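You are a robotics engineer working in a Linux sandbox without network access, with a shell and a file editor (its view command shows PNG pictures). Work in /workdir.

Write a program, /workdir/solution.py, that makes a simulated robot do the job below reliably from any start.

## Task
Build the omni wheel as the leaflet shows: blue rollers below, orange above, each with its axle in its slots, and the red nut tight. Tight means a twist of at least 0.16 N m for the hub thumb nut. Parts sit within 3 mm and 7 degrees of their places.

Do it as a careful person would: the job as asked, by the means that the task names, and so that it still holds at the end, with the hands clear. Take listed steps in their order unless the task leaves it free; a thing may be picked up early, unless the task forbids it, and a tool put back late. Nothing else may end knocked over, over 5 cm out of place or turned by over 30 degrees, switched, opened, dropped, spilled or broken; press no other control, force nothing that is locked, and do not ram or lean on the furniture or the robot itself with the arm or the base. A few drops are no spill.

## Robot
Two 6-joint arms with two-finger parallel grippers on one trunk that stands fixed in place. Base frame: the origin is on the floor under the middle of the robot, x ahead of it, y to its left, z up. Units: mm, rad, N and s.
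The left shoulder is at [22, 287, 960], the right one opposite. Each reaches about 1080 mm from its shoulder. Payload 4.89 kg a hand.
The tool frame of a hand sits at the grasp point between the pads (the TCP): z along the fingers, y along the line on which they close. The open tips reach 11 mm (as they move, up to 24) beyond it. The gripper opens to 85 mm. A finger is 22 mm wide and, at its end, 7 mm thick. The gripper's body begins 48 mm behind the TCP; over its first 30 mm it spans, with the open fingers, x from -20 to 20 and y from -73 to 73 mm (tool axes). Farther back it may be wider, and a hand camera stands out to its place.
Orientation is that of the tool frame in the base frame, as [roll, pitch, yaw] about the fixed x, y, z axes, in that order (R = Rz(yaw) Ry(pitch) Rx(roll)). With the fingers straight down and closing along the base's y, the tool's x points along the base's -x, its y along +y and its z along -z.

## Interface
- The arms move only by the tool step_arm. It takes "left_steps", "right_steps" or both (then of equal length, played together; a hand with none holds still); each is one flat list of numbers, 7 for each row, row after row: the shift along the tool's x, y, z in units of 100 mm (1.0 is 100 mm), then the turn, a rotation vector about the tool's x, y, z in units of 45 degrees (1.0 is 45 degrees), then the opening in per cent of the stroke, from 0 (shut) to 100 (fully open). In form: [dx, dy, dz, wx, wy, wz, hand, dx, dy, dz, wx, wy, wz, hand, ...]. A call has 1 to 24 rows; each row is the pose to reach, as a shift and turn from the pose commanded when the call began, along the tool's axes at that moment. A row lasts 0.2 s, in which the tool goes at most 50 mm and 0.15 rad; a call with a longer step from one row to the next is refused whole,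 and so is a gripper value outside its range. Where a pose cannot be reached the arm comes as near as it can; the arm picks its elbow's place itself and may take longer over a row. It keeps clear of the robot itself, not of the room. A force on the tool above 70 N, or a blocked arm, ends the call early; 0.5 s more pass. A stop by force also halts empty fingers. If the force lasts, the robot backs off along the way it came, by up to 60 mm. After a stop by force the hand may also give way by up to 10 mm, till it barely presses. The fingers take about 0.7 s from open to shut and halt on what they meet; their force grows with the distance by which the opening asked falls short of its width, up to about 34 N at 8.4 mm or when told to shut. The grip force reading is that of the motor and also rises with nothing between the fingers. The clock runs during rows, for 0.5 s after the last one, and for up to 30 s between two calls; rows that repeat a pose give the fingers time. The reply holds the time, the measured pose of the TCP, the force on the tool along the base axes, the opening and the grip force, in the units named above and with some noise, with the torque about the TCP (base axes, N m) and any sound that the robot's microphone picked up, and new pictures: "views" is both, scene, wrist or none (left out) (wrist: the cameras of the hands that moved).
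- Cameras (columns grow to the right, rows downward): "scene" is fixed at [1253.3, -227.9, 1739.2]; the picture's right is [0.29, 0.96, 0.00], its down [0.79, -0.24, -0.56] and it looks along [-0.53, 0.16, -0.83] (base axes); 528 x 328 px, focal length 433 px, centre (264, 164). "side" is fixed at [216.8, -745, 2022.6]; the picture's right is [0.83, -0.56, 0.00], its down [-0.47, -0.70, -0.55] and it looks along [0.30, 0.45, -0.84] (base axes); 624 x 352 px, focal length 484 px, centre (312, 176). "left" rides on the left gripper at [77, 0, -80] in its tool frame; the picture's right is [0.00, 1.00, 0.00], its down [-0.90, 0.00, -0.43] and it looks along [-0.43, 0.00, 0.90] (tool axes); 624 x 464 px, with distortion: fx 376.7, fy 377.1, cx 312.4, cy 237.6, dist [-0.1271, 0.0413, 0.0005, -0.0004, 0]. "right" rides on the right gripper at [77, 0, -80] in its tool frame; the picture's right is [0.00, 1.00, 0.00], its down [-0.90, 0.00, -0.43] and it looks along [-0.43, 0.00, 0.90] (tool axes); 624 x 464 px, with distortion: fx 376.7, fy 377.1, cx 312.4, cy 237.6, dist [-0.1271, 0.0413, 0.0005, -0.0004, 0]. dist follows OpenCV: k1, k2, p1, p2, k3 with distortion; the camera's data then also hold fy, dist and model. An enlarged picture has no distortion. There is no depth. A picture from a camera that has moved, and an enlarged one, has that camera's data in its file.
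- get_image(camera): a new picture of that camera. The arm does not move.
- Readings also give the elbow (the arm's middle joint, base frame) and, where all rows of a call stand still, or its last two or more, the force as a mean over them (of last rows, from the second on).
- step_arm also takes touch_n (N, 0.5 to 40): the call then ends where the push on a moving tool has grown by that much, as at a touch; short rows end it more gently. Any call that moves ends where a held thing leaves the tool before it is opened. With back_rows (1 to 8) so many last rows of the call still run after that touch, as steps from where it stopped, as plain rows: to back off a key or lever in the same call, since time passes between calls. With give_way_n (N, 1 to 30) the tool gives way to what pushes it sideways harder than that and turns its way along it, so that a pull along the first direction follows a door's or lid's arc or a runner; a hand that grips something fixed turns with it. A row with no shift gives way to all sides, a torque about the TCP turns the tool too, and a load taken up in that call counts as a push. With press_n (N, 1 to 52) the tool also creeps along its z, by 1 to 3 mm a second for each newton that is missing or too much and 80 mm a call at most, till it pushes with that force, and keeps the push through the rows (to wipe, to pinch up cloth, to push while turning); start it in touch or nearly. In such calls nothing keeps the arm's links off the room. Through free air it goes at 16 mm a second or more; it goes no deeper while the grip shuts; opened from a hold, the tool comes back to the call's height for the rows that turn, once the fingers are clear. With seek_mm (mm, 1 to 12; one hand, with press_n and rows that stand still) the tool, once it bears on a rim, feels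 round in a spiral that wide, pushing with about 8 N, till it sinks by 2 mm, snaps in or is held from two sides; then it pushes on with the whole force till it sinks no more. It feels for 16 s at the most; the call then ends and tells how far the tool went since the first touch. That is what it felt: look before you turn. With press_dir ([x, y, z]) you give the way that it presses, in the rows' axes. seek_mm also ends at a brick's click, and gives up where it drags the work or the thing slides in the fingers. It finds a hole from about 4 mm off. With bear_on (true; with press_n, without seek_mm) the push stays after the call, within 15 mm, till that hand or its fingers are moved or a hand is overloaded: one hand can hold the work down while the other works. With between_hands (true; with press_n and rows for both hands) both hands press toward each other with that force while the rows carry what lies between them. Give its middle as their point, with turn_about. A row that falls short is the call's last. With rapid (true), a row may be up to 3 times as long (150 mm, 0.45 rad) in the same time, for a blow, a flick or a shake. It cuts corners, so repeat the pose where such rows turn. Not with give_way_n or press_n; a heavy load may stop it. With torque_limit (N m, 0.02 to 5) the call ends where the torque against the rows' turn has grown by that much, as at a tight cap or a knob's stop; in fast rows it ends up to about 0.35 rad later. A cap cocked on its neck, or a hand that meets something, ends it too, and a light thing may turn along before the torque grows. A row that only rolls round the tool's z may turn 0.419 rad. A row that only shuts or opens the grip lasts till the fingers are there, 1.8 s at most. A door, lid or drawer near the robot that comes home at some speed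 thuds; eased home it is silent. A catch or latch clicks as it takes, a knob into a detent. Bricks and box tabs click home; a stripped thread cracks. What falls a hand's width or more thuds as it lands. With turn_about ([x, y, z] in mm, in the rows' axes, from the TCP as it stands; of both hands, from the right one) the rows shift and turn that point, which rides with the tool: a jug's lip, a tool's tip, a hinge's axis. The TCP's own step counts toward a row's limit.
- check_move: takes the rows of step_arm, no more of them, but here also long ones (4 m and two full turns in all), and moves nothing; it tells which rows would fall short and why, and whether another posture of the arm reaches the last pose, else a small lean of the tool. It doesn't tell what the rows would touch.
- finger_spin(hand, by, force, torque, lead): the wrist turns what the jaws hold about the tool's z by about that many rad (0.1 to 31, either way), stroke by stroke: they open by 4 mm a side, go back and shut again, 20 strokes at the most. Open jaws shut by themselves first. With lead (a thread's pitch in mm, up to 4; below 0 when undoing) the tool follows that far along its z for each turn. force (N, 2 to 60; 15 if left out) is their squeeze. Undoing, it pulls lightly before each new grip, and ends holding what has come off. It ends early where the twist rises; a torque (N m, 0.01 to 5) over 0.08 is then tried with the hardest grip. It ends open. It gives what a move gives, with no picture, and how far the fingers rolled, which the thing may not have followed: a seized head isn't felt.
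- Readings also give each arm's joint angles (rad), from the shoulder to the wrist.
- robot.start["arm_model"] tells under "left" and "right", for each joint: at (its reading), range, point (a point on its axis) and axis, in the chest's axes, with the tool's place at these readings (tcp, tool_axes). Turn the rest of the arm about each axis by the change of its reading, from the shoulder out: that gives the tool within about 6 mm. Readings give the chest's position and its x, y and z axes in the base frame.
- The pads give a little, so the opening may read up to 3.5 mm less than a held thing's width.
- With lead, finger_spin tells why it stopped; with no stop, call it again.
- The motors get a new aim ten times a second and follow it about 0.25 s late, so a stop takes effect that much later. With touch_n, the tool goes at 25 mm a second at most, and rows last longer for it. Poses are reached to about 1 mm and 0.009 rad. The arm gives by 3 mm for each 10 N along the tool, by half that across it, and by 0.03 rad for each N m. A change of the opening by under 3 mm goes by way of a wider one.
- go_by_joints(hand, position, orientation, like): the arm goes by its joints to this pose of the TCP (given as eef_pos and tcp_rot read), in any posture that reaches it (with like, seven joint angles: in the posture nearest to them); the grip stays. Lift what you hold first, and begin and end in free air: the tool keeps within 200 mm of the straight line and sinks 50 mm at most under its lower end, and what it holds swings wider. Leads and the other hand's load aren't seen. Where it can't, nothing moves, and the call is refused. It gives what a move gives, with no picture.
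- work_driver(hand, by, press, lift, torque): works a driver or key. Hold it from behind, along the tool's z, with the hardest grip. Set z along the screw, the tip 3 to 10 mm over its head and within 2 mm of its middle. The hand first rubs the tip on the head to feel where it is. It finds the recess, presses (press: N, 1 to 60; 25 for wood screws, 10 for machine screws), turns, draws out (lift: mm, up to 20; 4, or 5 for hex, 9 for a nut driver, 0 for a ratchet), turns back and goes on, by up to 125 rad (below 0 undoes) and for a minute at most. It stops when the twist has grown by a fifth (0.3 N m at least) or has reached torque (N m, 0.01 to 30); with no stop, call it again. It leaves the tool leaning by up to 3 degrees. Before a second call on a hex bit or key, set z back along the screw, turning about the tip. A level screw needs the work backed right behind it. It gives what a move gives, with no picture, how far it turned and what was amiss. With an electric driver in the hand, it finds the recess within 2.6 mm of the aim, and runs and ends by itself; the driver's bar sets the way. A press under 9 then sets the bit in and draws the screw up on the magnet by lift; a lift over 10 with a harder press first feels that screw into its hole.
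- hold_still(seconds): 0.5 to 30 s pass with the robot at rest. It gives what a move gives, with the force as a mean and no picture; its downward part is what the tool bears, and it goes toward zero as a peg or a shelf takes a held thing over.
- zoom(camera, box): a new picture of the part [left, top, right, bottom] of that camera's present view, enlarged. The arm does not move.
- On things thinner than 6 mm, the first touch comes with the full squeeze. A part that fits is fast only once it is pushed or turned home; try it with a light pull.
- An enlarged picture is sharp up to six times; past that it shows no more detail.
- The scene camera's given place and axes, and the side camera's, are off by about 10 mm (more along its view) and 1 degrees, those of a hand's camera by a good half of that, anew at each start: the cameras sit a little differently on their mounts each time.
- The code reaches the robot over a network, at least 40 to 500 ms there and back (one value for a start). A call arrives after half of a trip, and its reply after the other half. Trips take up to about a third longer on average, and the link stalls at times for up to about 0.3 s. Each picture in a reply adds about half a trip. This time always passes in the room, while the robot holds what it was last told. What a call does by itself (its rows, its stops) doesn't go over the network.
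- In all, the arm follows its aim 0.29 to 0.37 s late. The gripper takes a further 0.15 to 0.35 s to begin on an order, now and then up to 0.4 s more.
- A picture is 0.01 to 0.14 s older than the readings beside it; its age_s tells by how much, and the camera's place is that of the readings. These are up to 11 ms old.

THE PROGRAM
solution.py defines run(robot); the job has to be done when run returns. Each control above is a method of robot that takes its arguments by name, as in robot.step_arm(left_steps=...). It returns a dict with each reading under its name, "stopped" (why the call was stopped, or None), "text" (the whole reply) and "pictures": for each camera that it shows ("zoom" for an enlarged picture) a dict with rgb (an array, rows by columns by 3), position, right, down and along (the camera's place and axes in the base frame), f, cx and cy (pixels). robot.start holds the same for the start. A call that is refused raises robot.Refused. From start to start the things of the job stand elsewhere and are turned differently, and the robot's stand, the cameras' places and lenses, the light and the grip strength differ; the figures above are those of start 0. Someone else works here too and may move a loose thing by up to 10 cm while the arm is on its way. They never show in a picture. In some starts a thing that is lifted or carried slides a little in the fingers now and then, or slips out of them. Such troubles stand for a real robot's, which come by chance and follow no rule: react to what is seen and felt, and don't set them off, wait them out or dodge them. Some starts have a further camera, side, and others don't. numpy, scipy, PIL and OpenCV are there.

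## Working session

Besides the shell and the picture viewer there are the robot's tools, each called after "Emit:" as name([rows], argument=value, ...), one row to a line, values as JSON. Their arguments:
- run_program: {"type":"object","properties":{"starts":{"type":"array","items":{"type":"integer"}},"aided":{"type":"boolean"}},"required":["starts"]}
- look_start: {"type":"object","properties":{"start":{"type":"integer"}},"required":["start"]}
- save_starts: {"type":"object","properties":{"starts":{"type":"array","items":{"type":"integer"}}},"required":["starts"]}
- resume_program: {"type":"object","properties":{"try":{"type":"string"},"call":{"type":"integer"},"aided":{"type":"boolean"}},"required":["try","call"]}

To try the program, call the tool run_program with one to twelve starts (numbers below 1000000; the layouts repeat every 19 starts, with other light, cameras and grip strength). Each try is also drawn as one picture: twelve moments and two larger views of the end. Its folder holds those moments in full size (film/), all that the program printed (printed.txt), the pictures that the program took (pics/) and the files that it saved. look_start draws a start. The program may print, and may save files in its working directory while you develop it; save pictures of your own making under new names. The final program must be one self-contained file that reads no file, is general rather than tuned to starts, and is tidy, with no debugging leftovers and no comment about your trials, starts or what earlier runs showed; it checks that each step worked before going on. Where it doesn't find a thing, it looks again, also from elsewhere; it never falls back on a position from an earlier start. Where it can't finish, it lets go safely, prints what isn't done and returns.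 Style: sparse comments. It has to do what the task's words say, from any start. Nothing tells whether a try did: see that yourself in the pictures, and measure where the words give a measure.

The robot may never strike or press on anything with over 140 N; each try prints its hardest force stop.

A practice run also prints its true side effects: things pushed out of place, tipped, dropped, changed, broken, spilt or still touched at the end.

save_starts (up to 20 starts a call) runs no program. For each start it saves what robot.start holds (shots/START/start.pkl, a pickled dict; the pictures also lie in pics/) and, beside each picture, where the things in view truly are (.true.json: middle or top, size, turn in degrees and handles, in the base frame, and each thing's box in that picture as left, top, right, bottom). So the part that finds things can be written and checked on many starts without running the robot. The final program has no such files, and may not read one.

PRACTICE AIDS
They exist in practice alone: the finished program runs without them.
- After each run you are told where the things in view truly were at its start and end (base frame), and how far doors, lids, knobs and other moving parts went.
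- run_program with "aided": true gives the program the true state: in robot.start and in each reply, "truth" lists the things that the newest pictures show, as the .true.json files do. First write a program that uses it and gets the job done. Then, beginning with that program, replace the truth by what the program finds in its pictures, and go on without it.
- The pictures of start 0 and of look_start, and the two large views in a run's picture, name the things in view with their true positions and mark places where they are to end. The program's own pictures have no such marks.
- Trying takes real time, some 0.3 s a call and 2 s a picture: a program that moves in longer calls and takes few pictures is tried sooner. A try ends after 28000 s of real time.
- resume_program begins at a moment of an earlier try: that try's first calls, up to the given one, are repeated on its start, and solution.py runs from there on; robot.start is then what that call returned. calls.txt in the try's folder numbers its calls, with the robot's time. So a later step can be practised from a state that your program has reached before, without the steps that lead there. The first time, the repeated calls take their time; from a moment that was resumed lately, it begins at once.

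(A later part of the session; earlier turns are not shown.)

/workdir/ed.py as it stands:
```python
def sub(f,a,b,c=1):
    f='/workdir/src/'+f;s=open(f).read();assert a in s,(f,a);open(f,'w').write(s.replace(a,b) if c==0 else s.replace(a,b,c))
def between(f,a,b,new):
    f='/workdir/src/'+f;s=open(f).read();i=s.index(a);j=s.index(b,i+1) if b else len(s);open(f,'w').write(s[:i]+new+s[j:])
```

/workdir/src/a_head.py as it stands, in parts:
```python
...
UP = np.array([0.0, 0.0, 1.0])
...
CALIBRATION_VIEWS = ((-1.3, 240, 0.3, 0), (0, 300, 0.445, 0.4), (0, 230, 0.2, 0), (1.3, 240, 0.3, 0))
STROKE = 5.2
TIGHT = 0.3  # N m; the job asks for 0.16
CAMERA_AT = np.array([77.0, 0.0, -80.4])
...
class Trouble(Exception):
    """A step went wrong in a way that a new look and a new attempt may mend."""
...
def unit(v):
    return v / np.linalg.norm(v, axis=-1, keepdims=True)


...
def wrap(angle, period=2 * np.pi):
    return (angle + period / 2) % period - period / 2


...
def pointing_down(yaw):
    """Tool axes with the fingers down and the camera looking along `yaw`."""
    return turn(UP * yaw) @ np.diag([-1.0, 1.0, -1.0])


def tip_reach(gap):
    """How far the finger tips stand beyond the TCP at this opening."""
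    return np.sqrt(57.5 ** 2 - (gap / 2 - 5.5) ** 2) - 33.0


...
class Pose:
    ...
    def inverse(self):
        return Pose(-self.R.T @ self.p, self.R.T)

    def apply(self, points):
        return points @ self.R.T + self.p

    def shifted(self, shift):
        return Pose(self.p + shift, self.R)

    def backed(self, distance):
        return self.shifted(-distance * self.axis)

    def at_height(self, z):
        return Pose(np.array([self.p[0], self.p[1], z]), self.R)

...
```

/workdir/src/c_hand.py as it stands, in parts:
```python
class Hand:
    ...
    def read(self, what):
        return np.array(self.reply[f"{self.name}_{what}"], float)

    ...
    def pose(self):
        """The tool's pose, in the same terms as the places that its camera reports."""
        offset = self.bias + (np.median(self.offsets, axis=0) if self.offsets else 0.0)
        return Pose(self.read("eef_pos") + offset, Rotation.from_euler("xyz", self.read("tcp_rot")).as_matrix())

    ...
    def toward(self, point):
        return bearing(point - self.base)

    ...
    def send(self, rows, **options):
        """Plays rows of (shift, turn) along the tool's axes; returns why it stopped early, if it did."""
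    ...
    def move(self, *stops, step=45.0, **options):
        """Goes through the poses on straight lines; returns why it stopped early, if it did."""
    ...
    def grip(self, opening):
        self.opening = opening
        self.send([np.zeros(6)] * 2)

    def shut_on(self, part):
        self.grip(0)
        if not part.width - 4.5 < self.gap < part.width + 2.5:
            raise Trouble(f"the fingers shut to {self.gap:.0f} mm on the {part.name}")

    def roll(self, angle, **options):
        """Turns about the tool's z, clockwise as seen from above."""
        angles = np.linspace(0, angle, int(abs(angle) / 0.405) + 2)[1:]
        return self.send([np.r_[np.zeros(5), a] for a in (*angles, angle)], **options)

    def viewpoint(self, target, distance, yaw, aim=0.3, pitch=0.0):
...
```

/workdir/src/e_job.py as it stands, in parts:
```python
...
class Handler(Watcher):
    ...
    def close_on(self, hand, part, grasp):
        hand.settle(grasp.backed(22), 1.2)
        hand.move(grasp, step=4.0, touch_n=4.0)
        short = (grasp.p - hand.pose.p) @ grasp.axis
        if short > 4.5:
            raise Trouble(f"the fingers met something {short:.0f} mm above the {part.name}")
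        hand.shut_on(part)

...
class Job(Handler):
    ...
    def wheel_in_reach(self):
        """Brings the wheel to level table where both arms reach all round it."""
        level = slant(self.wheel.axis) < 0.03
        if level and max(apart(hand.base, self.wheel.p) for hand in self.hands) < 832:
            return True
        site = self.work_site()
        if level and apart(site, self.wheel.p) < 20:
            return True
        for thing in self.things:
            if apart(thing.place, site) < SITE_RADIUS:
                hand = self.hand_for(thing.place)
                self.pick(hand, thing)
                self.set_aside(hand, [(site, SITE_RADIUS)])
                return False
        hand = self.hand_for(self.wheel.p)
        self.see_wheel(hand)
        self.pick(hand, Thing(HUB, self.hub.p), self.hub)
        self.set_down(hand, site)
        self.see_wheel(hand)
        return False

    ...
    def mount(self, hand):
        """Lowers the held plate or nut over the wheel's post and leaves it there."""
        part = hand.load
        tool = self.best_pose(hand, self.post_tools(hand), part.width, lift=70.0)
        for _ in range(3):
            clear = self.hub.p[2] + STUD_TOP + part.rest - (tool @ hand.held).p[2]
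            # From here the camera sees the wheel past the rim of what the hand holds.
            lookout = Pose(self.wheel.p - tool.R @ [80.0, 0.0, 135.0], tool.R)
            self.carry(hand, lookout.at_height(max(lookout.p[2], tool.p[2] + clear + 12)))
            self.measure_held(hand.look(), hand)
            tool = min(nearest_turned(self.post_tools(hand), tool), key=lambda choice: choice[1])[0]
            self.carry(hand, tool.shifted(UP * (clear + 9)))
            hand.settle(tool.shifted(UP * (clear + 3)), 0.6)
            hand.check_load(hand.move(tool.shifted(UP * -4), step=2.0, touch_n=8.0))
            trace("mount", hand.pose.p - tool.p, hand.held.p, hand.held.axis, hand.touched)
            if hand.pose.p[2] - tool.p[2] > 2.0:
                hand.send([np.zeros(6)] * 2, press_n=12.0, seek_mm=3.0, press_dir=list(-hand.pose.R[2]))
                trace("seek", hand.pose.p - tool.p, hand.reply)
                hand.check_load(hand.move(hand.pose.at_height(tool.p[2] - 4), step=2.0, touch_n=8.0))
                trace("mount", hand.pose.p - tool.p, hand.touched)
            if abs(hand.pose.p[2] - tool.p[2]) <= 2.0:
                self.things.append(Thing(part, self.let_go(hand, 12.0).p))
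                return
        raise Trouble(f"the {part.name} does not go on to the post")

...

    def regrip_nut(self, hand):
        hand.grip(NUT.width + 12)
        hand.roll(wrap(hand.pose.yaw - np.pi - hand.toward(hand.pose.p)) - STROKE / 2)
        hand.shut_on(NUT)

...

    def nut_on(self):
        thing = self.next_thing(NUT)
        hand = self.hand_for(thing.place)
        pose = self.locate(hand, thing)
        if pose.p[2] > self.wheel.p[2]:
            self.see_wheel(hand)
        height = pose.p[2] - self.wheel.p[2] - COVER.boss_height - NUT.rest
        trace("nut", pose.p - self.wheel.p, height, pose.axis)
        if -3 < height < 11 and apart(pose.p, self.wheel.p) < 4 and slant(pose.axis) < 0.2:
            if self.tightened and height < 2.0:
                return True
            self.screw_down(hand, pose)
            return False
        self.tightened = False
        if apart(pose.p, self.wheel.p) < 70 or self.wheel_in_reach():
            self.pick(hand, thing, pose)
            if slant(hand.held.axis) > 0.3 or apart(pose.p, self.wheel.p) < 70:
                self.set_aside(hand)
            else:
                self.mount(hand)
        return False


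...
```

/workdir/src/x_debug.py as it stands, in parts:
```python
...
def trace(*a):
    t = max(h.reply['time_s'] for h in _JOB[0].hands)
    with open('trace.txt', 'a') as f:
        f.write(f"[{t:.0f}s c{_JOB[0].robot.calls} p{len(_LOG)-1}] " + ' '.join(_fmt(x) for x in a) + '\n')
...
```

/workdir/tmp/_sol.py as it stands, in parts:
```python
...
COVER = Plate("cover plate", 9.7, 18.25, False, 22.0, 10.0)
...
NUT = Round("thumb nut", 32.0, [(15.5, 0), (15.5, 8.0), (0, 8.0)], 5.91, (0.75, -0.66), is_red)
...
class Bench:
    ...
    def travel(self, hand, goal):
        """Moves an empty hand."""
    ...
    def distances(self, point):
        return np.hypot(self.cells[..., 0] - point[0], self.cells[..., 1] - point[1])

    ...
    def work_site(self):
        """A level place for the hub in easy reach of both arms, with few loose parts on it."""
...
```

```bash
cd /workdir && for r in 011_start2 011_start10 011_start13; do echo == $r; grep -n -A40 "\] nut" runs/$r/trace.txt | cut -c1-260 | head -45; done
```

```text
== 011_start2
19:[187s c101 p29] nut [ -56.89 -192.27 -40.61] -58.61 [-0.03 -0.05 1. ]
20-[187s c101 p29] pick right thumb nut [ 682. -181. 748.]
21-[196s c106 p30]   held [-0.95 0. 20.2 ] [ 0. -0.01 -1. ] 31.0 tool [ 0. -0. -1.]
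22-[207s c111 p31] mount [-0.03 -0.15 0.02] [-0.71 0.05 19.88] [ 0.01 -0.02 -1. ] True
23:[214s c117 p33] nut [ 0.5 0.63 24.95] 6.95 [-0.03 -0.03 1. ]
24-[229s c122 p33] stroke [-0.2 -0.88 -1.51] -2.6 [-0.02 0.1 0.05] {}
25-[240s c126 p33] stroke [ 0.2 -0.18 -7.41] -2.6 [-0.03 0.07 0.04] {}
26-[254s c130 p33]   ! right stopped in row 14 (right hand): the torque grew by the amount asked; the commanded pose is now the measured one {}
27-[254s c130 p33] stroke [ 0.6 0.02 -13.31] -2.59 [ 0.01 -0.02 0.04] {'stopped': 'stopped in row 14 (right hand): the torque grew by the amount asked; the commanded pose is now the measured one'}
28-[286s c152 p33] twists [0. 0.07 0.15 0.13 0.19 0.16 0.15 0.16 0.21 0.18 0.2 0.21 0.19 0.23 0.22 0.26 0.23 0.31 0.33]
29-[303s c166 p33] on 1 [0.36 0.32 0.38 0.4 0.46 0.48 0.44 0.44 0.44 0.4 0.46 0.43 0.47 0.43]
30-[310s c168 p33]   ! right stopped in row 4 (right hand): the held thing left the tool; the commanded pose is now the measured one {}
31:[316s c172 p35] nut [ 0.87 0.66 22.45] 4.45 [-0.03 -0.03 1. ]
32-[332s c177 p35] stroke [ 0.33 0.27 -1.68] -2.6 [-0.04 0.12 0.04] {}
33-[344s c181 p35] stroke [ 0.33 -0.33 -7.48] -2.59 [-0.04 0.06 0.02] {}
34-[354s c185 p35]   ! right stopped in row 7 (right hand): the torque grew by the amount asked; the commanded pose is now the measured one {}
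35-[354s c185 p35] stroke [ 0.63 -0.33 -10.98] 0.23 [-0.08 -0.02 -0.09] {'stopped': 'stopped in row 7 (right hand): the torque grew by the amount asked; the commanded pose is now the measured one'}
36-[385s c207 p35] twists [0. 0.13 0.18 0.23 0.19 0.24 0.22 0.18 0.25 0.24 0.26 0.2 0.22 0.27 0.31 0.28 0.3 0.31 0.33]
37-[389s c209 p35]   ! right stopped in row 4 (right hand): the held thing left the tool; the commanded pose is now the measured one {}
38:[396s c213 p37] nut [ 0.88 0.86 19.76] 1.76 [-0.03 -0.03 1. ]
39-[396s c213 p37] # done nut_on
40-[396s c213 p37] # The wheel is built and its nut is tight.
== 011_start10
22:[224s c112 p32] nut [ 149.33 -401.57 -38.42] -56.42 [-0.01 -0.22 0.98]
23-[224s c112 p32] pick right thumb nut [ 896. -400. 751.]
24-[235s c117 p33]   held [-0.4 0. 19.32] [-0. -0. -1.] 31.7 tool [-0. 0.24 -0.97]
25-[248s c122 p34] mount [ 0.82 -0.04 0.41] [ 0.23 0.15 18.69] [-0.01 0.03 -1. ] True
26:[255s c128 p36] nut [ 0.98 0.63 24.72] 6.72 [-0.03 -0.01 1. ]
27-[271s c133 p36] stroke [ 0.3 -0.05 0.13] -2.59 [-0.06 -0.13 0.04] {}
28-[284s c137 p36] stroke [ 0.2 -1.15 -6.57] -2.59 [-0.05 0.07 0.04] {}
29-[296s c141 p36] stroke [ 1.1 0.75 -12.47] -2.6 [-0.05 -0.12 0.1 ] {}
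30-[304s c144 p36] # Trying again: the fingers shut to 0 mm on the thumb nut.
31:[318s c152 p39] nut [ 0.25 -0.11 22.44] 4.44 [-0. -0.01 1. ]
32-[334s c157 p39] stroke [ 0.27 -0.15 -0.8 ] -2.6 [-0.01 0.1 0.01] {}
33-[346s c161 p39] stroke [ 1.87 1.55 -7.5 ] -2.6 [ 0.01 -0.06 0.05] {}
34-[359s c165 p39]   ! right stopped in row 10 (right hand): the torque grew by the amount asked; the commanded pose is now the measured one {}
35-[359s c165 p39] stroke [ 1.27 0.05 -10.4 ] -0.81 [ 0.11 0. -0.11] {'stopped': 'stopped in row 10 (right hand): the torque grew by the amount asked; the commanded pose is now the measured one'}
36-[388s c183 p39] twists [0. 0.15 0.17 0.22 0.11 0.23 0.28 0.22 0.23 0.29 0.31 0.28 0.27 0.36 0.31]
37-[408s c197 p39] on 1 [0.32 0.34 0.36 0.37 0.39 0.4 0.37 0.39 0.43 0.49 0.45 0.42 0.49 0.46]
38-[411s c199 p39]   ! right stopped in row 4 (right hand): the held thing left the tool; the commanded pose is now the measured one {}
39:[420s c204 p41] nut [ 0.49 0.1 19.12] 1.12 [-0.02 -0.04 1. ]
40-[420s c204 p41] # done nut_on
41-[420s c204 p41] # The wheel is built and its nut is tight.
== 011_start13
28:[276s c129 p35] nut [ 160.78 -454.86 -40.27] -58.27 [-0.05 -0.03 1. ]
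29-[276s c129 p35] pick right thumb nut [ 906. -453. 747.]
30-[288s c136 p36]   held [ 0.43 0. 19.97] [ 0.01 0. -1. ] 30.8 tool [-0. 0.01 -1. ]
31-[305s c144 p37] mount [0.59 0.19 0.85] [ 1.37 -0.18 19.18] [ 0.01 0.01 -1. ] True
32:[312s c150 p39] nut [ 0.42 1. 25.08] 7.08 [-0.03 -0.03 1. ]
33-[328s c155 p39] stroke [-0.04 0.64 -0.15] -2.59 [-0.03 0.1 0.05] {}
34-[340s c159 p39] stroke [-0.14 0.64 -5.05] -2.6 [-0.02 0.11 0.07] {}
35-[352s c163 p39] stroke [ -1.24 -1.06 -11.55] -2.6 [-0.15 0.13 0.02] {}
36-[360s c166 p39] # Trying again: the fingers shut to 0 mm on the thumb nut.
37:[373s c174 p42] nut [-0.57 -0.12 23.86] 5.86 [ 0.01 -0.02 1. ]
38-[389s c179 p42] stroke [ 0.53 0.52 -0.14] -2.6 [-0.03 0.07 0. ] {}
39-[402s c183 p42] stroke [ 0.73 1.42 -5.44] -2.6 [-0.04 0.13 0.06] {}
40-[413s c187 p42]   ! right stopped in row 9 (right hand): the torque grew by the amount asked; the commanded pose is now the measured one {}
41-[413s c187 p42] stroke [ 0.73 1.12 -11.14] -0.46 [-0.03 -0.05 0.04] {'stopped': 'stopped in row 9 (right hand): the torque grew by the amount asked; the commanded pose is now the measured one'}
42-[442s c205 p42] twists [0. 0.17 0.18 0.08 0.18 0.24 0.22 0.09 0.22 0.24 0.27 0.3 0.29 0.33 0.33]
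43-[461s c219 p42] on 1 [0.33 0.32 0.25 0.27 0.34 0.31 0.33 0.34 0.35 0.35 0.38 0.38 0.41 0.4 ]
44-[465s c221 p42]   ! right stopped in row 4 (right hand): the held thing left the tool; the commanded pose is now the measured one {}
45:[474s c226 p44] nut [ 0.36 0.75 19.11] 1.11 [-0.01 -0.06 1. ]
46-[474s c226 p44] # done nut_on
47-[474s c226 p44] # The wheel is built and its nut is tight.
```

```bash
cd /workdir && cat > tmp/e1.py <<'EOF'
from ed import *
between('e_job.py', "    def regrip_nut(self, hand):", "    def nut_on(self):", '''    def open_on_nut(self, hand):
        """Takes the push off first, or the arm would spring down on to the cover."""
        hand.send([np.zeros(6)] * 5, press_n=2.0)
        hand.grip(NUT.width + 12)

    def screw_down(self, hand, nut):
        """Turns the nut stroke by stroke until it is tight. The push keeps the wheel from spinning along."""
        boss = self.wheel.p[2] + COVER.boss_height
        tips = Pose(nut.p, pointing_down(hand.toward(nut.p) + STROKE / 2)).at_height(boss + 7)
        grasp = tips.backed(tip_reach(NUT.width))
        hand.opening = NUT.width + 12
        self.travel(hand, grasp.backed(28))
        self.close_on(hand, NUT, grasp)
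        for _ in range(11):
            stopped = hand.roll(STROKE, press_n=12.0, torque_limit=0.15)
            trace("stroke", hand.pose.p - grasp.p, wrap(hand.pose.yaw - np.pi - hand.toward(hand.pose.p)), hand.read("wrist_force"), hand.read("ft_torque"))
            self.open_on_nut(hand)
            back = wrap(hand.pose.yaw - np.pi - hand.toward(hand.pose.p)) - STROKE / 2
            hand.roll(back, hand.pose.inverse().apply(grasp.p))
            hand.shut_on(NUT)
            trace("  regrip", hand.pose.p - grasp.p, hand.read("wrist_force"), hand.gap)
            if stopped and self.tighten(hand, boss):
                break
        self.open_on_nut(hand)
        hand.move(hand.pose.backed(30), step=10.0)

    def tighten(self, hand, boss):
        """Turns in small steps, bearing down hard, and tells whether the nut took the twist."""
        push = dict(press_n=25.0, bear_on=True)
        hand.send([np.zeros(6)] * 6, **push)
        twists = [0.0, 0.0]
        for count in range(12):
            hand.roll(0.03, **push)
            twists.append(hand.read("ft_torque")[2])
            twist = np.median(twists[-3:])
            if twist > 1.4 * TIGHT or count > 4 and twist < 0.5 * TIGHT:
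                break
        trace("twists", twists, "tips", hand.pose.p[2] - tip_reach(NUT.width) - boss, hand.read("wrist_force"))
        if hand.pose.p[2] - tip_reach(NUT.width) < boss + 1.0:
            self.open_on_nut(hand)
            raise Trouble("the fingers slid down the nut on to the cover")
        self.tightened = twist > TIGHT
        if not self.tightened:
            hand.send([np.zeros(6)] * 5, press_n=12.0)
        return self.tightened

''')
sub('a_head.py', "TIGHT = 0.3  #", "TIGHT = 0.25  #")
sub('c_hand.py', '''    def roll(self, angle, **options):
        """Turns about the tool's z, clockwise as seen from above."""
        angles = np.linspace(0, angle, int(abs(angle) / 0.405) + 2)[1:]
        return self.send([np.r_[np.zeros(5), a] for a in (*angles, angle)], **options)
''', '''    def roll(self, angle, shift=(0, 0, 0), **options):
        """Shifts along the tool's axes, and then turns about its z, clockwise as seen from above."""
        angles = np.linspace(0, angle, int(abs(angle) / 0.405) + 2)
        return self.send([np.r_[shift, 0, 0, a] for a in (*angles, angle)], **options)
''')
sub('e_job.py', "            if abs(hand.pose.p[2] - tool.p[2]) <= 2.0:\n", "            if -3.2 < hand.pose.p[2] - tool.p[2] <= 2.0:\n")
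sub('e_job.py', "hand.move(tool.shifted(UP * -4), step=2.0, touch_n=8.0)", "hand.move(tool.shifted(UP * -4.5), step=2.0, touch_n=8.0)")
sub('e_job.py', "hand.pose.at_height(tool.p[2] - 4), step", "hand.pose.at_height(tool.p[2] - 4.5), step")
sub('e_job.py', '''        site = self.work_site()
        if level and apart''', '''        if not level:
            self.bare &= self.distances(self.wheel.p - 55 * unit(self.wheel.axis * [1, 1, 0])) > 36
        site = self.work_site()
        if level and apart''')
sub('e_job.py', "if self.tightened and height < 2.0:", "if self.tightened and height < 2.2:")
EOF
python3 -c "import sys; sys.path.insert(0,'/workdir'); exec(open('tmp/e1.py').read())" && ./mk.sh src/x_debug.py && python3 lint.py | head -30
```

```text
1533 solution.py
undefined set()
attrs? {'from_rotvec', 'from_euler', 'as_matrix', 'step_arm', 'zoom', 'as_rotvec', 'x', 'start', 'write', 'Refused', 'extract_stack', 'from_matrix'}
unused {'run'} {'__matmul__', '__getattr__'}
global? top self
long [197, 1395, 1474, 1475, 1503, 1514, 1525]
```

```bash
cd /workdir && cat > tmp/e1.py <<'EOF'
from ed import *
sub('e_job.py', "        for _ in range(11):\n            stopped = hand.roll(STROKE", "        for stroke in range(11):\n            stopped = hand.roll(STROKE")
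sub('e_job.py', "            if stopped and self.tighten(hand, boss):", "            if (stopped or stroke >= due) and self.tighten(hand, boss):")
sub('e_job.py', "        hand.opening = NUT.width + 12\n        self.travel(hand, grasp.backed(28))\n        self.close_on(hand, NUT, grasp)\n", "        due = (nut.p[2] - NUT.rest - boss) / PITCH * 2 * np.pi / STROKE + 1\n        hand.opening = NUT.width + 12\n        self.travel(hand, grasp.backed(28))\n        self.close_on(hand, NUT, grasp)\n")
sub('a_head.py', "STROKE = 5.2\n", "STROKE, PITCH = 5.2, 1.0\n")
EOF
python3 -c "import sys; sys.path.insert(0,'/workdir'); exec(open('tmp/e1.py').read())" && ./mk.sh src/x_debug.py && python3 lint.py | head -30; nproc
```

```text
1534 solution.py
undefined set()
attrs? {'from_matrix', 'Refused', 'from_rotvec', 'as_rotvec', 'write', 'from_euler', 'zoom', 'start', 'extract_stack', 'step_arm', 'x', 'as_matrix'}
unused {'run'} {'__getattr__', '__matmul__'}
global? top self
long [197, 1396, 1475, 1476, 1504, 1515, 1526]
2
```

Emit:
run_program(starts=[1,3,5,6,7,9,11,12,14,16])

```text
start 1: the program ran to its end; ended at 1060 s after 566 calls; force stops 0; side effects: none; picture: runs/012_start1/film.png
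truly, at the start (base frame, mm): hub plate middle [715.0, -76.0, 776.0], turned 150.0 degrees; black spoke plate middle [839.0, 275.0, 764.0], turned -95.0 degrees; cover plate middle [790.0, -321.0, 758.0], turned -99.0 degrees; blue roller middle [808.0, 64.0, 759.0], turned 125.0 degrees; blue roller middle [643.0, 358.0, 751.0], turned 82.0 degrees; blue roller middle [647.0, -363.0, 759.0], turned 137.0 degrees; blue roller middle [647.0, -422.0, 759.0], turned 179.0 degrees; blue roller middle [846.0, -112.0, 751.0], turned 140.0 degrees; orange roller middle [726.0, 248.0, 759.0], turned -161.0 degrees; orange roller middle [737.0, 53.0, 759.0], turned -75.0 degrees; orange roller middle [844.0, -218.0, 751.0], turned -103.0 degrees; orange roller middle [855.0, -460.0, 759.0], turned -104.0 degrees; orange roller middle [734.0, -473.0, 759.0], turned 159.0 degrees; hub thumb nut middle [641.0, -526.0, 748.0], turned 148.0 degrees; omni spoke board middle [756.0, 176.0, 746.0], turned -92.0 degrees; omni cover board middle [748.0, -360.0, 746.0], turned -90.0 degrees
truly, at the end (base frame, mm): hub plate middle [716.0, -76.0, 776.0], turned 148.0 degrees; black spoke plate middle [715.0, -75.0, 771.0], turned -140.0 degrees; cover plate middle [716.0, -77.0, 788.0], turned -68.0 degrees; blue roller middle [729.0, -24.0, 752.0], turned 76.0 degrees; blue roller middle [768.0, -72.0, 752.0], turned 4.0 degrees; blue roller middle [734.0, -124.0, 752.0], turned 112.0 degrees; blue roller middle [671.0, -46.0, 752.0], turned 148.0 degrees; blue roller middle [674.0, -109.0, 752.0], turned 40.0 degrees; orange roller middle [755.0, -41.0, 775.0], turned 40.0 degrees; orange roller middle [696.0, -26.0, 775.0], turned -68.0 degrees; orange roller middle [663.0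, -79.0, 775.0], turned 4.0 degrees; orange roller middle [703.0, -127.0, 775.0], turned 76.0 degrees; orange roller middle [760.0, -104.0, 775.0], turned 148.0 degrees; hub thumb nut middle [715.0, -75.0, 806.0], turned -173.0 degrees; green lead middle [664.0, 561.0, 743.0]; omni cover board middle [748.0, -360.0, 746.0], turned -90.0 degrees
[110s] Trying again: trouble with the blue roller: it left the fingers.
[394s] Trying again: trouble with the orange roller: stopped in row 11 (right hand): the held thi
[408s] Trying again: the orange roller is not where it was.
[428s] Trying again: trouble with the orange roller: stopped in row 16 (right hand): the held thi
[485s] Trying again: the orange roller is not where it was.
[557s] Trying again: the fingers met something 5 mm above the orange roller.
[606s] Trying again: trouble with the orange roller: stopped in row 16 (right hand): the held thi
[623s] Trying again: the fingers met something 7 mm above the orange roller.
[724s] Trying again: the fingers met something 6 mm above the orange roller.
[1008s] Trying again: the fingers slid down the nut on to the cover.
[1056s] The wheel is built and its nut is tight.

start 3: the program ran to its end; ended at 1126 s after 555 calls; force stops 0; side effects: none; picture: runs/012_start3/film.png
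truly, at the start (base frame, mm): hub plate middle [896.0, 53.0, 776.0], turned 69.0 degrees; black spoke plate middle [945.0, 368.0, 764.0], turned 109.0 degrees; cover plate middle [931.0, -189.0, 758.0], turned 8.0 degrees; blue roller middle [726.0, 513.0, 751.0], turned 15.0 degrees; blue roller middle [871.0, 181.0, 759.0], turned 47.0 degrees; blue roller middle [989.0, -313.0, 750.0], turned 147.0 degrees; blue roller middle [822.0, -459.0, 751.0], turned 33.0 degrees; blue roller middle [728.0, 162.0, 750.0], turned -155.0 degrees; orange roller middle [750.0, 91.0, 751.0], turned 95.0 degrees; orange roller middle [997.0, 190.0, 750.0], turned -173.0 degrees; orange roller middle [836.0, -321.0, 759.0], turned 12.0 degrees; orange roller middle [882.0, -438.0, 751.0], turned -82.0 degrees; orange roller middle [825.0, -233.0, 759.0], turned 13.0 degrees; hub thumb nut middle [688.0, -314.0, 748.0], turned -40.0 degrees; omni spoke board middle [853.0, 295.0, 746.0], turned -88.0 degrees; omni cover board middle [848.0, -210.0, 746.0], turned -90.0 degrees
truly, at the end (base frame, mm): hub plate middle [731.0, 17.0, 776.0], turned 79.0 degrees; black spoke plate middle [731.0, 18.0, 771.0], turned 80.0 degrees; cover plate middle [733.0, 19.0, 788.0], turned 8.0 degrees; blue roller middle [742.0, 70.0, 752.0], turned 79.0 degrees; blue roller middle [692.0, -18.0, 752.0], turned 43.0 degrees; blue roller middle [754.0, -29.0, 752.0], turned 115.0 degrees; blue roller middle [784.0, 24.0, 752.0], turned -173.0 degrees; blue roller middle [684.0, 43.0, 752.0], turned -29.0 degrees; orange roller middle [678.0, 11.0, 775.0], turned 8.0 degrees; orange roller middle [707.0, 65.0, 775.0], turned -64.0 degrees; orange roller middle [778.0, -7.0, 775.0], turned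 152.0 degrees; orange roller middle [769.0, 55.0, 775.0], turned -136.0 degrees; orange roller middle [722.0, -34.0, 775.0], turned -100.0 degrees; hub thumb nut middle [731.0, 18.0, 806.0], turned 5.0 degrees
[163s] Trying again: trouble with the blue roller: stopped in row 8 (left hand): the held thing l
[708s] Trying again: the fingers slid down the nut on to the cover.
[752s] Trying again: the fingers slid down the nut on to the cover.
[796s] Trying again: the fingers slid down the nut on to the cover.
[834s] Trying again: the fingers slid down the nut on to the cover.
[876s] Trying again: the fingers slid down the nut on to the cover.
[915s] Trying again: the fingers slid down the nut on to the cover.
[957s] Trying again: the fingers slid down the nut on to the cover.
[997s] Trying again: the fingers slid down the nut on to the cover.
[1036s] Trying again: the fingers slid down the nut on to the cover.
[1073s] Trying again: the fingers slid down the nut on to the cover.
[1118s] Not done: the nut (the fingers slid down the nut on to the cover).

start 5: the program ran to its end; ended at 974 s after 489 calls; force stops 0; side effects: none; picture: runs/012_start5/film.png
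truly, at the start (base frame, mm): hub plate middle [751.0, 99.0, 776.0], turned -71.0 degrees; black spoke plate middle [695.0, 361.0, 764.0], turned -169.0 degrees; cover plate middle [762.0, -112.0, 758.0], turned -101.0 degrees; blue roller middle [717.0, 565.0, 751.0], turned 19.0 degrees; blue roller middle [681.0, 485.0, 759.0], turned 13.0 degrees; blue roller middle [565.0, 169.0, 751.0], turned -137.0 degrees; blue roller middle [538.0, -196.0, 751.0], turned -11.0 degrees; blue roller middle [589.0, 102.0, 751.0], turned 84.0 degrees; orange roller middle [737.0, 243.0, 759.0], turned 73.0 degrees; orange roller middle [545.0, 337.0, 751.0], turned 123.0 degrees; orange roller middle [815.0, -228.0, 759.0], turned 177.0 degrees; orange roller middle [557.0, -335.0, 751.0], turned 85.0 degrees; orange roller middle [549.0, 29.0, 751.0], turned 5.0 degrees; hub thumb nut middle [696.0, -270.0, 756.0], turned 102.0 degrees; omni cover board middle [719.0, -149.0, 746.0], turned -92.0 degrees; omni spoke board middle [703.0, 359.0, 746.0], turned -92.0 degrees
truly, at the end (base frame, mm): hub plate middle [679.0, 87.0, 776.0], turned -49.0 degrees; black spoke plate middle [680.0, 86.0, 771.0], turned 167.0 degrees; cover plate middle [681.0, 85.0, 788.0], turned -49.0 degrees; blue roller middle [715.0, 46.0, 752.0], turned 131.0 degrees; blue roller middle [676.0, 139.0, 752.0], turned 95.0 degrees; blue roller middle [652.0, 41.0, 752.0], turned -121.0 degrees; blue roller middle [729.0, 106.0, 752.0], turned 23.0 degrees; blue roller middle [629.0, 98.0, 752.0], turned 167.0 degrees; orange roller middle [646.0, 126.0, 775.0], turned 131.0 degrees; orange roller middle [685.0, 33.0, 775.0], turned 95.0 degrees; orange roller middle [732.0, 74.0, 775.0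], turned 167.0 degrees; orange roller middle [707.0, 132.0, 775.0], turned -121.0 degrees; orange roller middle [632.0, 65.0, 775.0], turned 23.0 degrees; hub thumb nut middle [680.0, 86.0, 806.0], turned 162.0 degrees; omni spoke board middle [704.0, 359.0, 746.0], turned -92.0 degrees; green plug middle [702.0, 716.0, 746.0], turned -90.0 degrees
[665s] Trying again: the fingers slid down the nut on to the cover.
[707s] Trying again: the fingers slid down the nut on to the cover.
[754s] Trying again: the fingers slid down the nut on to the cover.
[796s] Trying again: the fingers slid down the nut on to the cover.
[836s] Trying again: the fingers slid down the nut on to the cover.
[874s] Trying again: the fingers slid down the nut on to the cover.
[920s] Trying again: the fingers slid down the nut on to the cover.
[969s] The wheel is built and its nut is tight.

start 6: the program ran to its end; ended at 950 s after 542 calls; force stops 0; side effects: none; picture: runs/012_start6/film.png
truly, at the start (base frame, mm): hub plate middle [855.0, -17.0, 776.0], turned 81.0 degrees; black spoke plate middle [871.0, 361.0, 764.0], turned -82.0 degrees; cover plate middle [849.0, -226.0, 758.0], turned -97.0 degrees; blue roller middle [623.0, 301.0, 751.0], turned 83.0 degrees; blue roller middle [720.0, 14.0, 751.0], turned -113.0 degrees; blue roller middle [706.0, -73.0, 751.0], turned -135.0 degrees; blue roller middle [717.0, -250.0, 759.0], turned -54.0 degrees; blue roller middle [650.0, 395.0, 751.0], turned 100.0 degrees; orange roller middle [855.0, 90.0, 751.0], turned 100.0 degrees; orange roller middle [792.0, 119.0, 751.0], turned 68.0 degrees; orange roller middle [641.0, -231.0, 751.0], turned -145.0 degrees; orange roller middle [655.0, -351.0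, 751.0], turned 34.0 degrees; orange roller middle [734.0, -436.0, 751.0], turned 104.0 degrees; hub thumb nut middle [649.0, -139.0, 748.0], turned -143.0 degrees; omni spoke board middle [808.0, 272.0, 746.0], turned -91.0 degrees; omni cover board middle [808.0, -266.0, 746.0], turned -88.0 degrees
truly, at the end (base frame, mm): hub plate middle [720.0, 31.0, 776.0], turned 76.0 degrees; black spoke plate middle [720.0, 33.0, 771.0], turned -140.0 degrees; cover plate middle [721.0, 32.0, 788.0], turned -68.0 degrees; blue roller middle [774.0, 36.0, 752.0], turned 4.0 degrees; blue roller middle [734.0, 84.0, 752.0], turned -104.0 degrees; blue roller middle [680.0, -1.0, 752.0], turned -140.0 degrees; blue roller middle [676.0, 61.0, 752.0], turned -32.0 degrees; blue roller middle [740.0, -16.0, 752.0], turned 112.0 degrees; orange roller middle [668.0, 29.0, 775.0], turned 5.0 degrees; orange roller middle [700.0, 82.0, 775.0], turned 112.0 degrees; orange roller middle [709.0, -19.0, 775.0], turned -104.0 degrees; orange roller middle [765.0, 5.0, 775.0], turned 149.0 degrees; orange roller middle [761.0, 67.0, 775.0], turned 40.0 degrees; hub thumb nut middle [721.0, 33.0, 806.0], turned -172.0 degrees; green lead middle [714.0, 661.0, 743.0]; green plug middle [802.0, 616.0, 746.0], turned -90.0 degrees
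[583s] Trying again: the fingers slid down the nut on to the cover.
[619s] Trying again: the fingers slid down the nut on to the cover.
[652s] Trying again: the fingers slid down the nut on to the cover.
[687s] Trying again: the fingers slid down the nut on to the cover.
[725s] Trying again: the fingers slid down the nut on to the cover.
[760s] Trying again: the fingers slid down the nut on to the cover.
[796s] Trying again: the fingers slid down the nut on to the cover.
[834s] Trying again: the fingers slid down the nut on to the cover.
[870s] Trying again: the fingers slid down the nut on to the cover.
[905s] Trying again: the fingers slid down the nut on to the cover.
[942s] Not done: the nut (the fingers slid down the nut on to the cover).

start 7: the program ran to its end; ended at 774 s after 351 calls; force stops 0; side effects: none; picture: runs/012_start7/film.png
truly, at the start (base frame, mm): hub plate middle [922.0, -90.0, 776.0], turned -7.0 degrees; black spoke plate middle [917.0, 141.0, 764.0], turned 108.0 degrees; cover plate middle [933.0, -380.0, 758.0], turned 88.0 degrees; blue roller middle [824.0, 269.0, 759.0], turned -118.0 degrees; blue roller middle [842.0, 0.0, 750.0], turned -95.0 degrees; blue roller middle [876.0, -523.0, 750.0], turned -89.0 degrees; blue roller middle [700.0, -165.0, 751.0], turned 1.0 degrees; blue roller middle [728.0, 369.0, 751.0], turned 168.0 degrees; orange roller middle [680.0, 206.0, 751.0], turned 64.0 degrees; orange roller middle [749.0, 253.0, 758.0], turned 23.0 degrees; orange roller middle [765.0, -183.0, 751.0], turned -130.0 degrees; orange roller middle [792.0, -45.0, 751.0], turned 168.0 degrees; orange roller middle [912.0, -201.0, 751.0], turned -58.0 degrees; hub thumb nut middle [780.0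, -527.0, 748.0], turned 106.0 degrees; omni cover board middle [848.0, -360.0, 746.0], turned -90.0 degrees; omni spoke board middle [848.0, 160.0, 746.0], turned -90.0 degrees
truly, at the end (base frame, mm): hub plate middle [724.0, -51.0, 776.0], turned -9.0 degrees; black spoke plate middle [726.0, -51.0, 771.0], turned 63.0 degrees; cover plate middle [725.0, -50.0, 788.0], turned 135.0 degrees; blue roller middle [749.0, -4.0, 752.0], turned -116.0 degrees; blue roller middle [688.0, -14.0, 752.0], turned -45.0 degrees; blue roller middle [734.0, -103.0, 752.0], turned -81.0 degrees; blue roller middle [678.0, -75.0, 752.0], turned -152.0 degrees; blue roller middle [778.0, -59.0, 752.0], turned -9.0 degrees; orange roller middle [718.0, 1.0, 775.0], turned 99.0 degrees; orange roller middle [702.0, -98.0, 775.0], turned 63.0 degrees; orange roller middle [763.0, -88.0, 775.0], turned -45.0 degrees; orange roller middle [674.0, -43.0, 775.0], turned 172.0 degrees; orange roller middle [773.0, -27.0, 775.0], turned -153.0 degrees; hub thumb nut middle [726.0, -51.0, 806.0], turned 130.0 degrees; green lead middle [764.0, 561.0, 743.0]; omni cover board middle [848.0, -360.0, 746.0], turned -90.0 degrees
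[769s] The wheel is built and its nut is tight.

start 9: the program ran to its end; ended at 681 s after 390 calls; force stops 0; side effects: none; picture: runs/012_start9/film.png
truly, at the start (base frame, mm): hub plate middle [909.0, -86.0, 776.0], turned -80.0 degrees; black spoke plate middle [854.0, 197.0, 764.0], turned 90.0 degrees; cover plate middle [912.0, -284.0, 758.0], turned -99.0 degrees; blue roller middle [727.0, 49.0, 751.0], turned -25.0 degrees; blue roller middle [683.0, 181.0, 751.0], turned -145.0 degrees; blue roller middle [820.0, -413.0, 759.0], turned -132.0 degrees; blue roller middle [701.0, -301.0, 751.0], turned -163.0 degrees; blue roller middle [934.0, 400.0, 751.0], turned -148.0 degrees; orange roller middle [929.0, 297.0, 759.0], turned -80.0 degrees; orange roller middle [888.0, 32.0, 751.0], turned 180.0 degrees; orange roller middle [751.0, -46.0, 751.0], turned -12.0 degrees; orange roller middle [740.0, -139.0, 751.0], turned -31.0 degrees; orange roller middle [706.0, -507.0, 751.0], turned 158.0 degrees; hub thumb nut middle [924.0, -429.0, 756.0], turned -18.0 degrees; omni cover board middle [870.0, -322.0, 746.0], turned -90.0 degrees; omni spoke board middle [848.0, 210.0, 746.0], turned -90.0 degrees
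truly, at the end (base frame, mm): hub plate middle [738.0, -11.0, 776.0], turned -79.0 degrees; black spoke plate middle [739.0, -12.0, 771.0], turned 66.0 degrees; cover plate middle [739.0, -14.0, 788.0], turned -78.0 degrees; blue roller middle [693.0, -38.0, 752.0], turned 29.0 degrees; blue roller middle [760.0, 36.0, 752.0], turned -115.0 degrees; blue roller middle [700.0, 24.0, 752.0], turned -43.0 degrees; blue roller middle [749.0, -64.0, 752.0], turned -79.0 degrees; blue roller middle [791.0, -18.0, 752.0], turned 173.0 degrees; orange roller middle [728.0, 39.0, 775.0], turned -78.0 degrees; orange roller middle [687.0, -6.0, 775.0], turned 174.0 degrees; orange roller middle [778.0, -48.0, 775.0], turned -42.0 degrees; orange roller middle [717.0, -61.0, 775.0], turned -115.0 degrees; orange roller middle [784.0, 14.0, 775.0], turned -150.0 degrees; hub thumb nut middle [739.0, -12.0, 806.0], turned 11.0 degrees; green lead middle [764.0, 611.0, 743.0]; green plug middle [852.0, 566.0, 746.0], turned -90.0 degrees
[631s] Trying again: the fingers slid down the nut on to the cover.
[677s] The wheel is built and its nut is tight.

start 11: the program ran to its end; ended at 1126 s after 561 calls; force stops 0; side effects: none; picture: runs/012_start11/film.png
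truly, at the start (base frame, mm): hub plate middle [775.0, -29.0, 776.0], turned -94.0 degrees; black spoke plate middle [904.0, 211.0, 764.0], turned -73.0 degrees; cover plate middle [901.0, -230.0, 758.0], turned -67.0 degrees; blue roller middle [700.0, 263.0, 751.0], turned 159.0 degrees; blue roller middle [775.0, 284.0, 759.0], turned -118.0 degrees; blue roller middle [952.0, -459.0, 750.0], turned -30.0 degrees; blue roller middle [946.0, -373.0, 759.0], turned 98.0 degrees; blue roller middle [971.0, -7.0, 751.0], turned 169.0 degrees; orange roller middle [823.0, 366.0, 750.0], turned 110.0 degrees; orange roller middle [867.0, 83.0, 759.0], turned -160.0 degrees; orange roller middle [799.0, -514.0, 751.0], turned 113.0 degrees; orange roller middle [969.0, -127.0, 751.0], turned -87.0 degrees; orange roller middle [854.0, -465.0, 751.0], turned 78.0 degrees; hub thumb nut middle [776.0, -239.0, 756.0], turned -80.0 degrees; omni cover board middle [848.0, -310.0, 746.0], turned -90.0 degrees; omni spoke board middle [862.0, 209.0, 746.0], turned -87.0 degrees
truly, at the end (base frame, mm): hub plate middle [729.0, -5.0, 776.0], turned -79.0 degrees; black spoke plate middle [730.0, -6.0, 771.0], turned -78.0 degrees; cover plate middle [730.0, -8.0, 788.0], turned -78.0 degrees; blue roller middle [752.0, 41.0, 752.0], turned 65.0 degrees; blue roller middle [782.0, -12.0, 752.0], turned 173.0 degrees; blue roller middle [691.0, 29.0, 752.0], turned -43.0 degrees; blue roller middle [740.0, -58.0, 752.0], turned 101.0 degrees; blue roller middle [683.0, -32.0, 752.0], turned -151.0 degrees; orange roller middle [718.0, 45.0, 775.0], turned 102.0 degrees; orange roller middle [677.0, -2.0, 775.0], turned 174.0 degrees; orange roller middle [775.0, 20.0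, 775.0], turned -150.0 degrees; orange roller middle [709.0, -55.0, 775.0], turned -114.0 degrees; orange roller middle [769.0, -41.0, 775.0], turned 138.0 degrees; hub thumb nut middle [730.0, -6.0, 806.0], turned -51.0 degrees; green lead middle [764.0, 611.0, 743.0]; omni cover board middle [848.0, -310.0, 746.0], turned -90.0 degrees
[250s] Trying again: the spoke plate has moved.
[505s] Trying again: trouble with the cover plate: stopped in row 10 (right hand): the held thing
[710s] Trying again: the fingers slid down the nut on to the cover.
[748s] Trying again: the fingers slid down the nut on to the cover.
[791s] Trying again: the fingers slid down the nut on to the cover.
[833s] Trying again: the fingers slid down the nut on to the cover.
[872s] Trying again: the fingers slid down the nut on to the cover.
[911s] Trying again: the fingers slid down the nut on to the cover.
[950s] Trying again: the fingers slid down the nut on to the cover.
[993s] Trying again: the fingers slid down the nut on to the cover.
[1034s] Trying again: the fingers slid down the nut on to the cover.
[1076s] Trying again: the fingers slid down the nut on to the cover.
[1117s] Not done: the nut (the fingers slid down the nut on to the cover).

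start 12: the program ran to its end; ended at 1124 s after 530 calls; force stops 0; side effects: omni blue0 on the floor; picture: runs/012_start12/film.png
truly, at the start (base frame, mm): hub plate middle [839.0, -37.0, 776.0], turned -83.0 degrees; black spoke plate middle [902.0, 245.0, 764.0], turned 7.0 degrees; cover plate middle [878.0, -257.0, 758.0], turned -175.0 degrees; blue roller middle [718.0, 400.0, 751.0], turned -168.0 degrees; blue roller middle [888.0, 64.0, 751.0], turned -88.0 degrees; blue roller middle [794.0, -479.0, 751.0], turned -140.0 degrees; blue roller middle [958.0, -465.0, 750.0], turned -85.0 degrees; blue roller middle [736.0, 148.0, 759.0], turned 8.0 degrees; orange roller middle [723.0, -76.0, 751.0], turned -35.0 degrees; orange roller middle [686.0, 95.0, 751.0], turned -170.0 degrees; orange roller middle [677.0, -436.0, 751.0], turned 141.0 degrees; orange roller middle [678.0, -267.0, 751.0], turned -37.0 degrees; orange roller middle [694.0, -205.0, 750.0], turned -143.0 degrees; hub thumb nut middle [801.0, -147.0, 748.0], turned -48.0 degrees; omni cover board middle [848.0, -310.0, 746.0], turned -90.0 degrees; omni spoke board middle [848.0, 210.0, 746.0], turned -90.0 degrees
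truly, at the end (base frame, mm): hub plate middle [735.0, -10.0, 776.0], turned -83.0 degrees; black spoke plate middle [902.0, 245.0, 764.0], turned 7.0 degrees; cover plate middle [878.0, -257.0, 758.0], turned -175.0 degrees; blue roller middle [582.0, 1284.0, 10.0], turned 24.0 degrees; blue roller middle [688.0, -33.0, 752.0], turned -154.0 degrees; blue roller middle [742.0, -63.0, 752.0], turned -83.0 degrees; blue roller middle [787.0, -21.0, 752.0], turned -11.0 degrees; blue roller middle [700.0, 27.0, 752.0], turned 133.0 degrees; orange roller middle [681.0, -145.0, 751.0], turned -35.0 degrees; orange roller middle [686.0, 95.0, 751.0], turned -170.0 degrees; orange roller middle [677.0, -436.0, 751.0], turned 141.0 degrees; orange roller middle [678.0, -267.0, 751.0], turned -37.0 degrees; orange roller middle [694.0, -205.0, 750.0], turned -143.0 degrees; hub thumb nut middle [801.0, -147.0, 748.0], turned -48.0 degrees; green lead middle [764.0, 611.0, 743.0]
[191s] Trying again: trouble with the blue roller: stopped in row 11 (left hand): the held thing 
[207s] Trying again: the blue roller is not where it was.
[328s] Trying again: no loose blue roller shows.
[417s] Trying again: no loose blue roller shows.
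[546s] Trying again: the blue roller is not where it was.
[607s] Trying again: no loose blue roller shows.
[702s] Trying again: no loose blue roller shows.
[797s] Trying again: no loose blue roller shows.
[928s] Trying again: the blue roller is not where it was.
[988s] Trying again: no loose blue roller shows.
[1115s] Not done: the blue rollers and the spoke plate; the orange rollers and the cover; the nut

start 14: the program ran to its end; ended at 989 s after 554 calls; force stops 0; side effects: none; picture: runs/012_start14/film.png
truly, at the start (base frame, mm): hub plate middle [760.0, 87.0, 776.0], turned -98.0 degrees; black spoke plate middle [817.0, 234.0, 764.0], turned 92.0 degrees; cover plate middle [835.0, -352.0, 756.0], turned -16.0 degrees; blue roller middle [639.0, 284.0, 759.0], turned 119.0 degrees; blue roller middle [685.0, 367.0, 759.0], turned -11.0 degrees; blue roller middle [591.0, -9.0, 751.0], turned -14.0 degrees; blue roller middle [675.0, -159.0, 759.0], turned -91.0 degrees; blue roller middle [709.0, 473.0, 750.0], turned -65.0 degrees; orange roller middle [660.0, -46.0, 751.0], turned -109.0 degrees; orange roller middle [577.0, 283.0, 751.0], turned -49.0 degrees; orange roller middle [747.0, -93.0, 759.0], turned 119.0 degrees; orange roller middle [584.0, -131.0, 751.0], turned -122.0 degrees; orange roller middle [591.0, -215.0, 751.0], turned 114.0 degrees; hub thumb nut middle [876.0, 15.0, 748.0], turned -76.0 degrees; omni cover board middle [748.0, -210.0, 746.0], turned -90.0 degrees; omni spoke board middle [742.0, 326.0, 746.0], turned -89.0 degrees
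truly, at the end (base frame, mm): hub plate middle [712.0, 60.0, 776.0], turned -77.0 degrees; black spoke plate middle [712.0, 59.0, 771.0], turned 68.0 degrees; cover plate middle [712.0, 58.0, 788.0], turned -76.0 degrees; blue roller middle [667.0, 32.0, 752.0], turned 31.0 degrees; blue roller middle [733.0, 107.0, 752.0], turned -113.0 degrees; blue roller middle [672.0, 94.0, 752.0], turned 139.0 degrees; blue roller middle [725.0, 7.0, 752.0], turned -77.0 degrees; blue roller middle [765.0, 54.0, 752.0], turned 175.0 degrees; orange roller middle [659.0, 63.0, 775.0], turned 176.0 degrees; orange roller middle [700.0, 111.0, 775.0], turned -76.0 degrees; orange roller middle [692.0, 10.0, 775.0], turned 68.0 degrees; orange roller middle [753.0, 25.0, 775.0], turned -40.0 degrees; orange roller middle [757.0, 88.0, 775.0], turned -148.0 degrees; hub thumb nut middle [712.0, 59.0, 806.0], turned -116.0 degrees; omni spoke board middle [742.0, 326.0, 746.0], turned -89.0 degrees; green lead middle [664.0, 711.0, 743.0]
[174s] Trying again: the fingers met something 5 mm above the blue roller.
[222s] Trying again: the fingers met something 5 mm above the blue roller.
[501s] Trying again: the thumb nut has moved.
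[653s] Trying again: the fingers slid down the nut on to the cover.
[696s] Trying again: the fingers slid down the nut on to the cover.
[730s] Trying again: the fingers slid down the nut on to the cover.
[765s] Trying again: the fingers slid down the nut on to the cover.
[801s] Trying again: the fingers slid down the nut on to the cover.
[836s] Trying again: the fingers slid down the nut on to the cover.
[872s] Trying again: the fingers slid down the nut on to the cover.
[911s] Trying again: the fingers slid down the nut on to the cover.
[946s] Trying again: the fingers slid down the nut on to the cover.
[984s] Not done: the nut (the fingers slid down the nut on to the cover).

start 16: the program ran to its end; ended at 799 s after 452 calls; force stops 0; side effects: none; picture: runs/012_start16/film.png
truly, at the start (base frame, mm): hub plate middle [810.0, 85.0, 776.0], turned -104.0 degrees; black spoke plate middle [893.0, 320.0, 764.0], turned 42.0 degrees; cover plate middle [890.0, -121.0, 758.0], turned -99.0 degrees; blue roller middle [695.0, 548.0, 751.0], turned -143.0 degrees; blue roller middle [680.0, 383.0, 751.0], turned 123.0 degrees; blue roller middle [922.0, -12.0, 750.0], turned -58.0 degrees; blue roller middle [915.0, -323.0, 751.0], turned 84.0 degrees; blue roller middle [774.0, 195.0, 751.0], turned 75.0 degrees; orange roller middle [968.0, 93.0, 751.0], turned 30.0 degrees; orange roller middle [777.0, 513.0, 751.0], turned 135.0 degrees; orange roller middle [683.0, -125.0, 751.0], turned -8.0 degrees; orange roller middle [683.0, 84.0, 751.0], turned 59.0 degrees; orange roller middle [973.0, -274.0, 751.0], turned -175.0 degrees; hub thumb nut middle [686.0, -211.0, 748.0], turned -100.0 degrees; omni cover board middle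 [848.0, -160.0, 746.0], turned -90.0 degrees; omni spoke board middle [850.0, 358.0, 746.0], turned -90.0 degrees
truly, at the end (base frame, mm): hub plate middle [727.0, 67.0, 776.0], turned -27.0 degrees; black spoke plate middle [728.0, 66.0, 771.0], turned 118.0 degrees; cover plate middle [730.0, 65.0, 788.0], turned -26.0 degrees; blue roller middle [704.0, 113.0, 752.0], turned -63.0 degrees; blue roller middle [676.0, 57.0, 752.0], turned -171.0 degrees; blue roller middle [776.0, 42.0, 752.0], turned -27.0 degrees; blue roller middle [766.0, 104.0, 752.0], turned -135.0 degrees; blue roller middle [721.0, 14.0, 752.0], turned 81.0 degrees; orange roller middle [681.0, 89.0, 775.0], turned 154.0 degrees; orange roller middle [780.0, 76.0, 775.0], turned 10.0 degrees; orange roller middle [754.0, 20.0, 775.0], turned 118.0 degrees; orange roller middle [692.0, 28.0, 775.0], turned -133.0 degrees; orange roller middle [736.0, 118.0, 775.0], turned -98.0 degrees; hub thumb nut middle [729.0, 66.0, 806.0], turned -13.0 degrees; omni spoke board middle [850.0, 358.0, 746.0], turned -90.0 degrees
[111s] Trying again: the wheel has moved.
[418s] Trying again: trouble with the orange roller: stopped in row 19 (left hand): the held thin
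[431s] Trying again: the orange roller is not where it was.
[794s] The wheel is built and its nut is tight.
```

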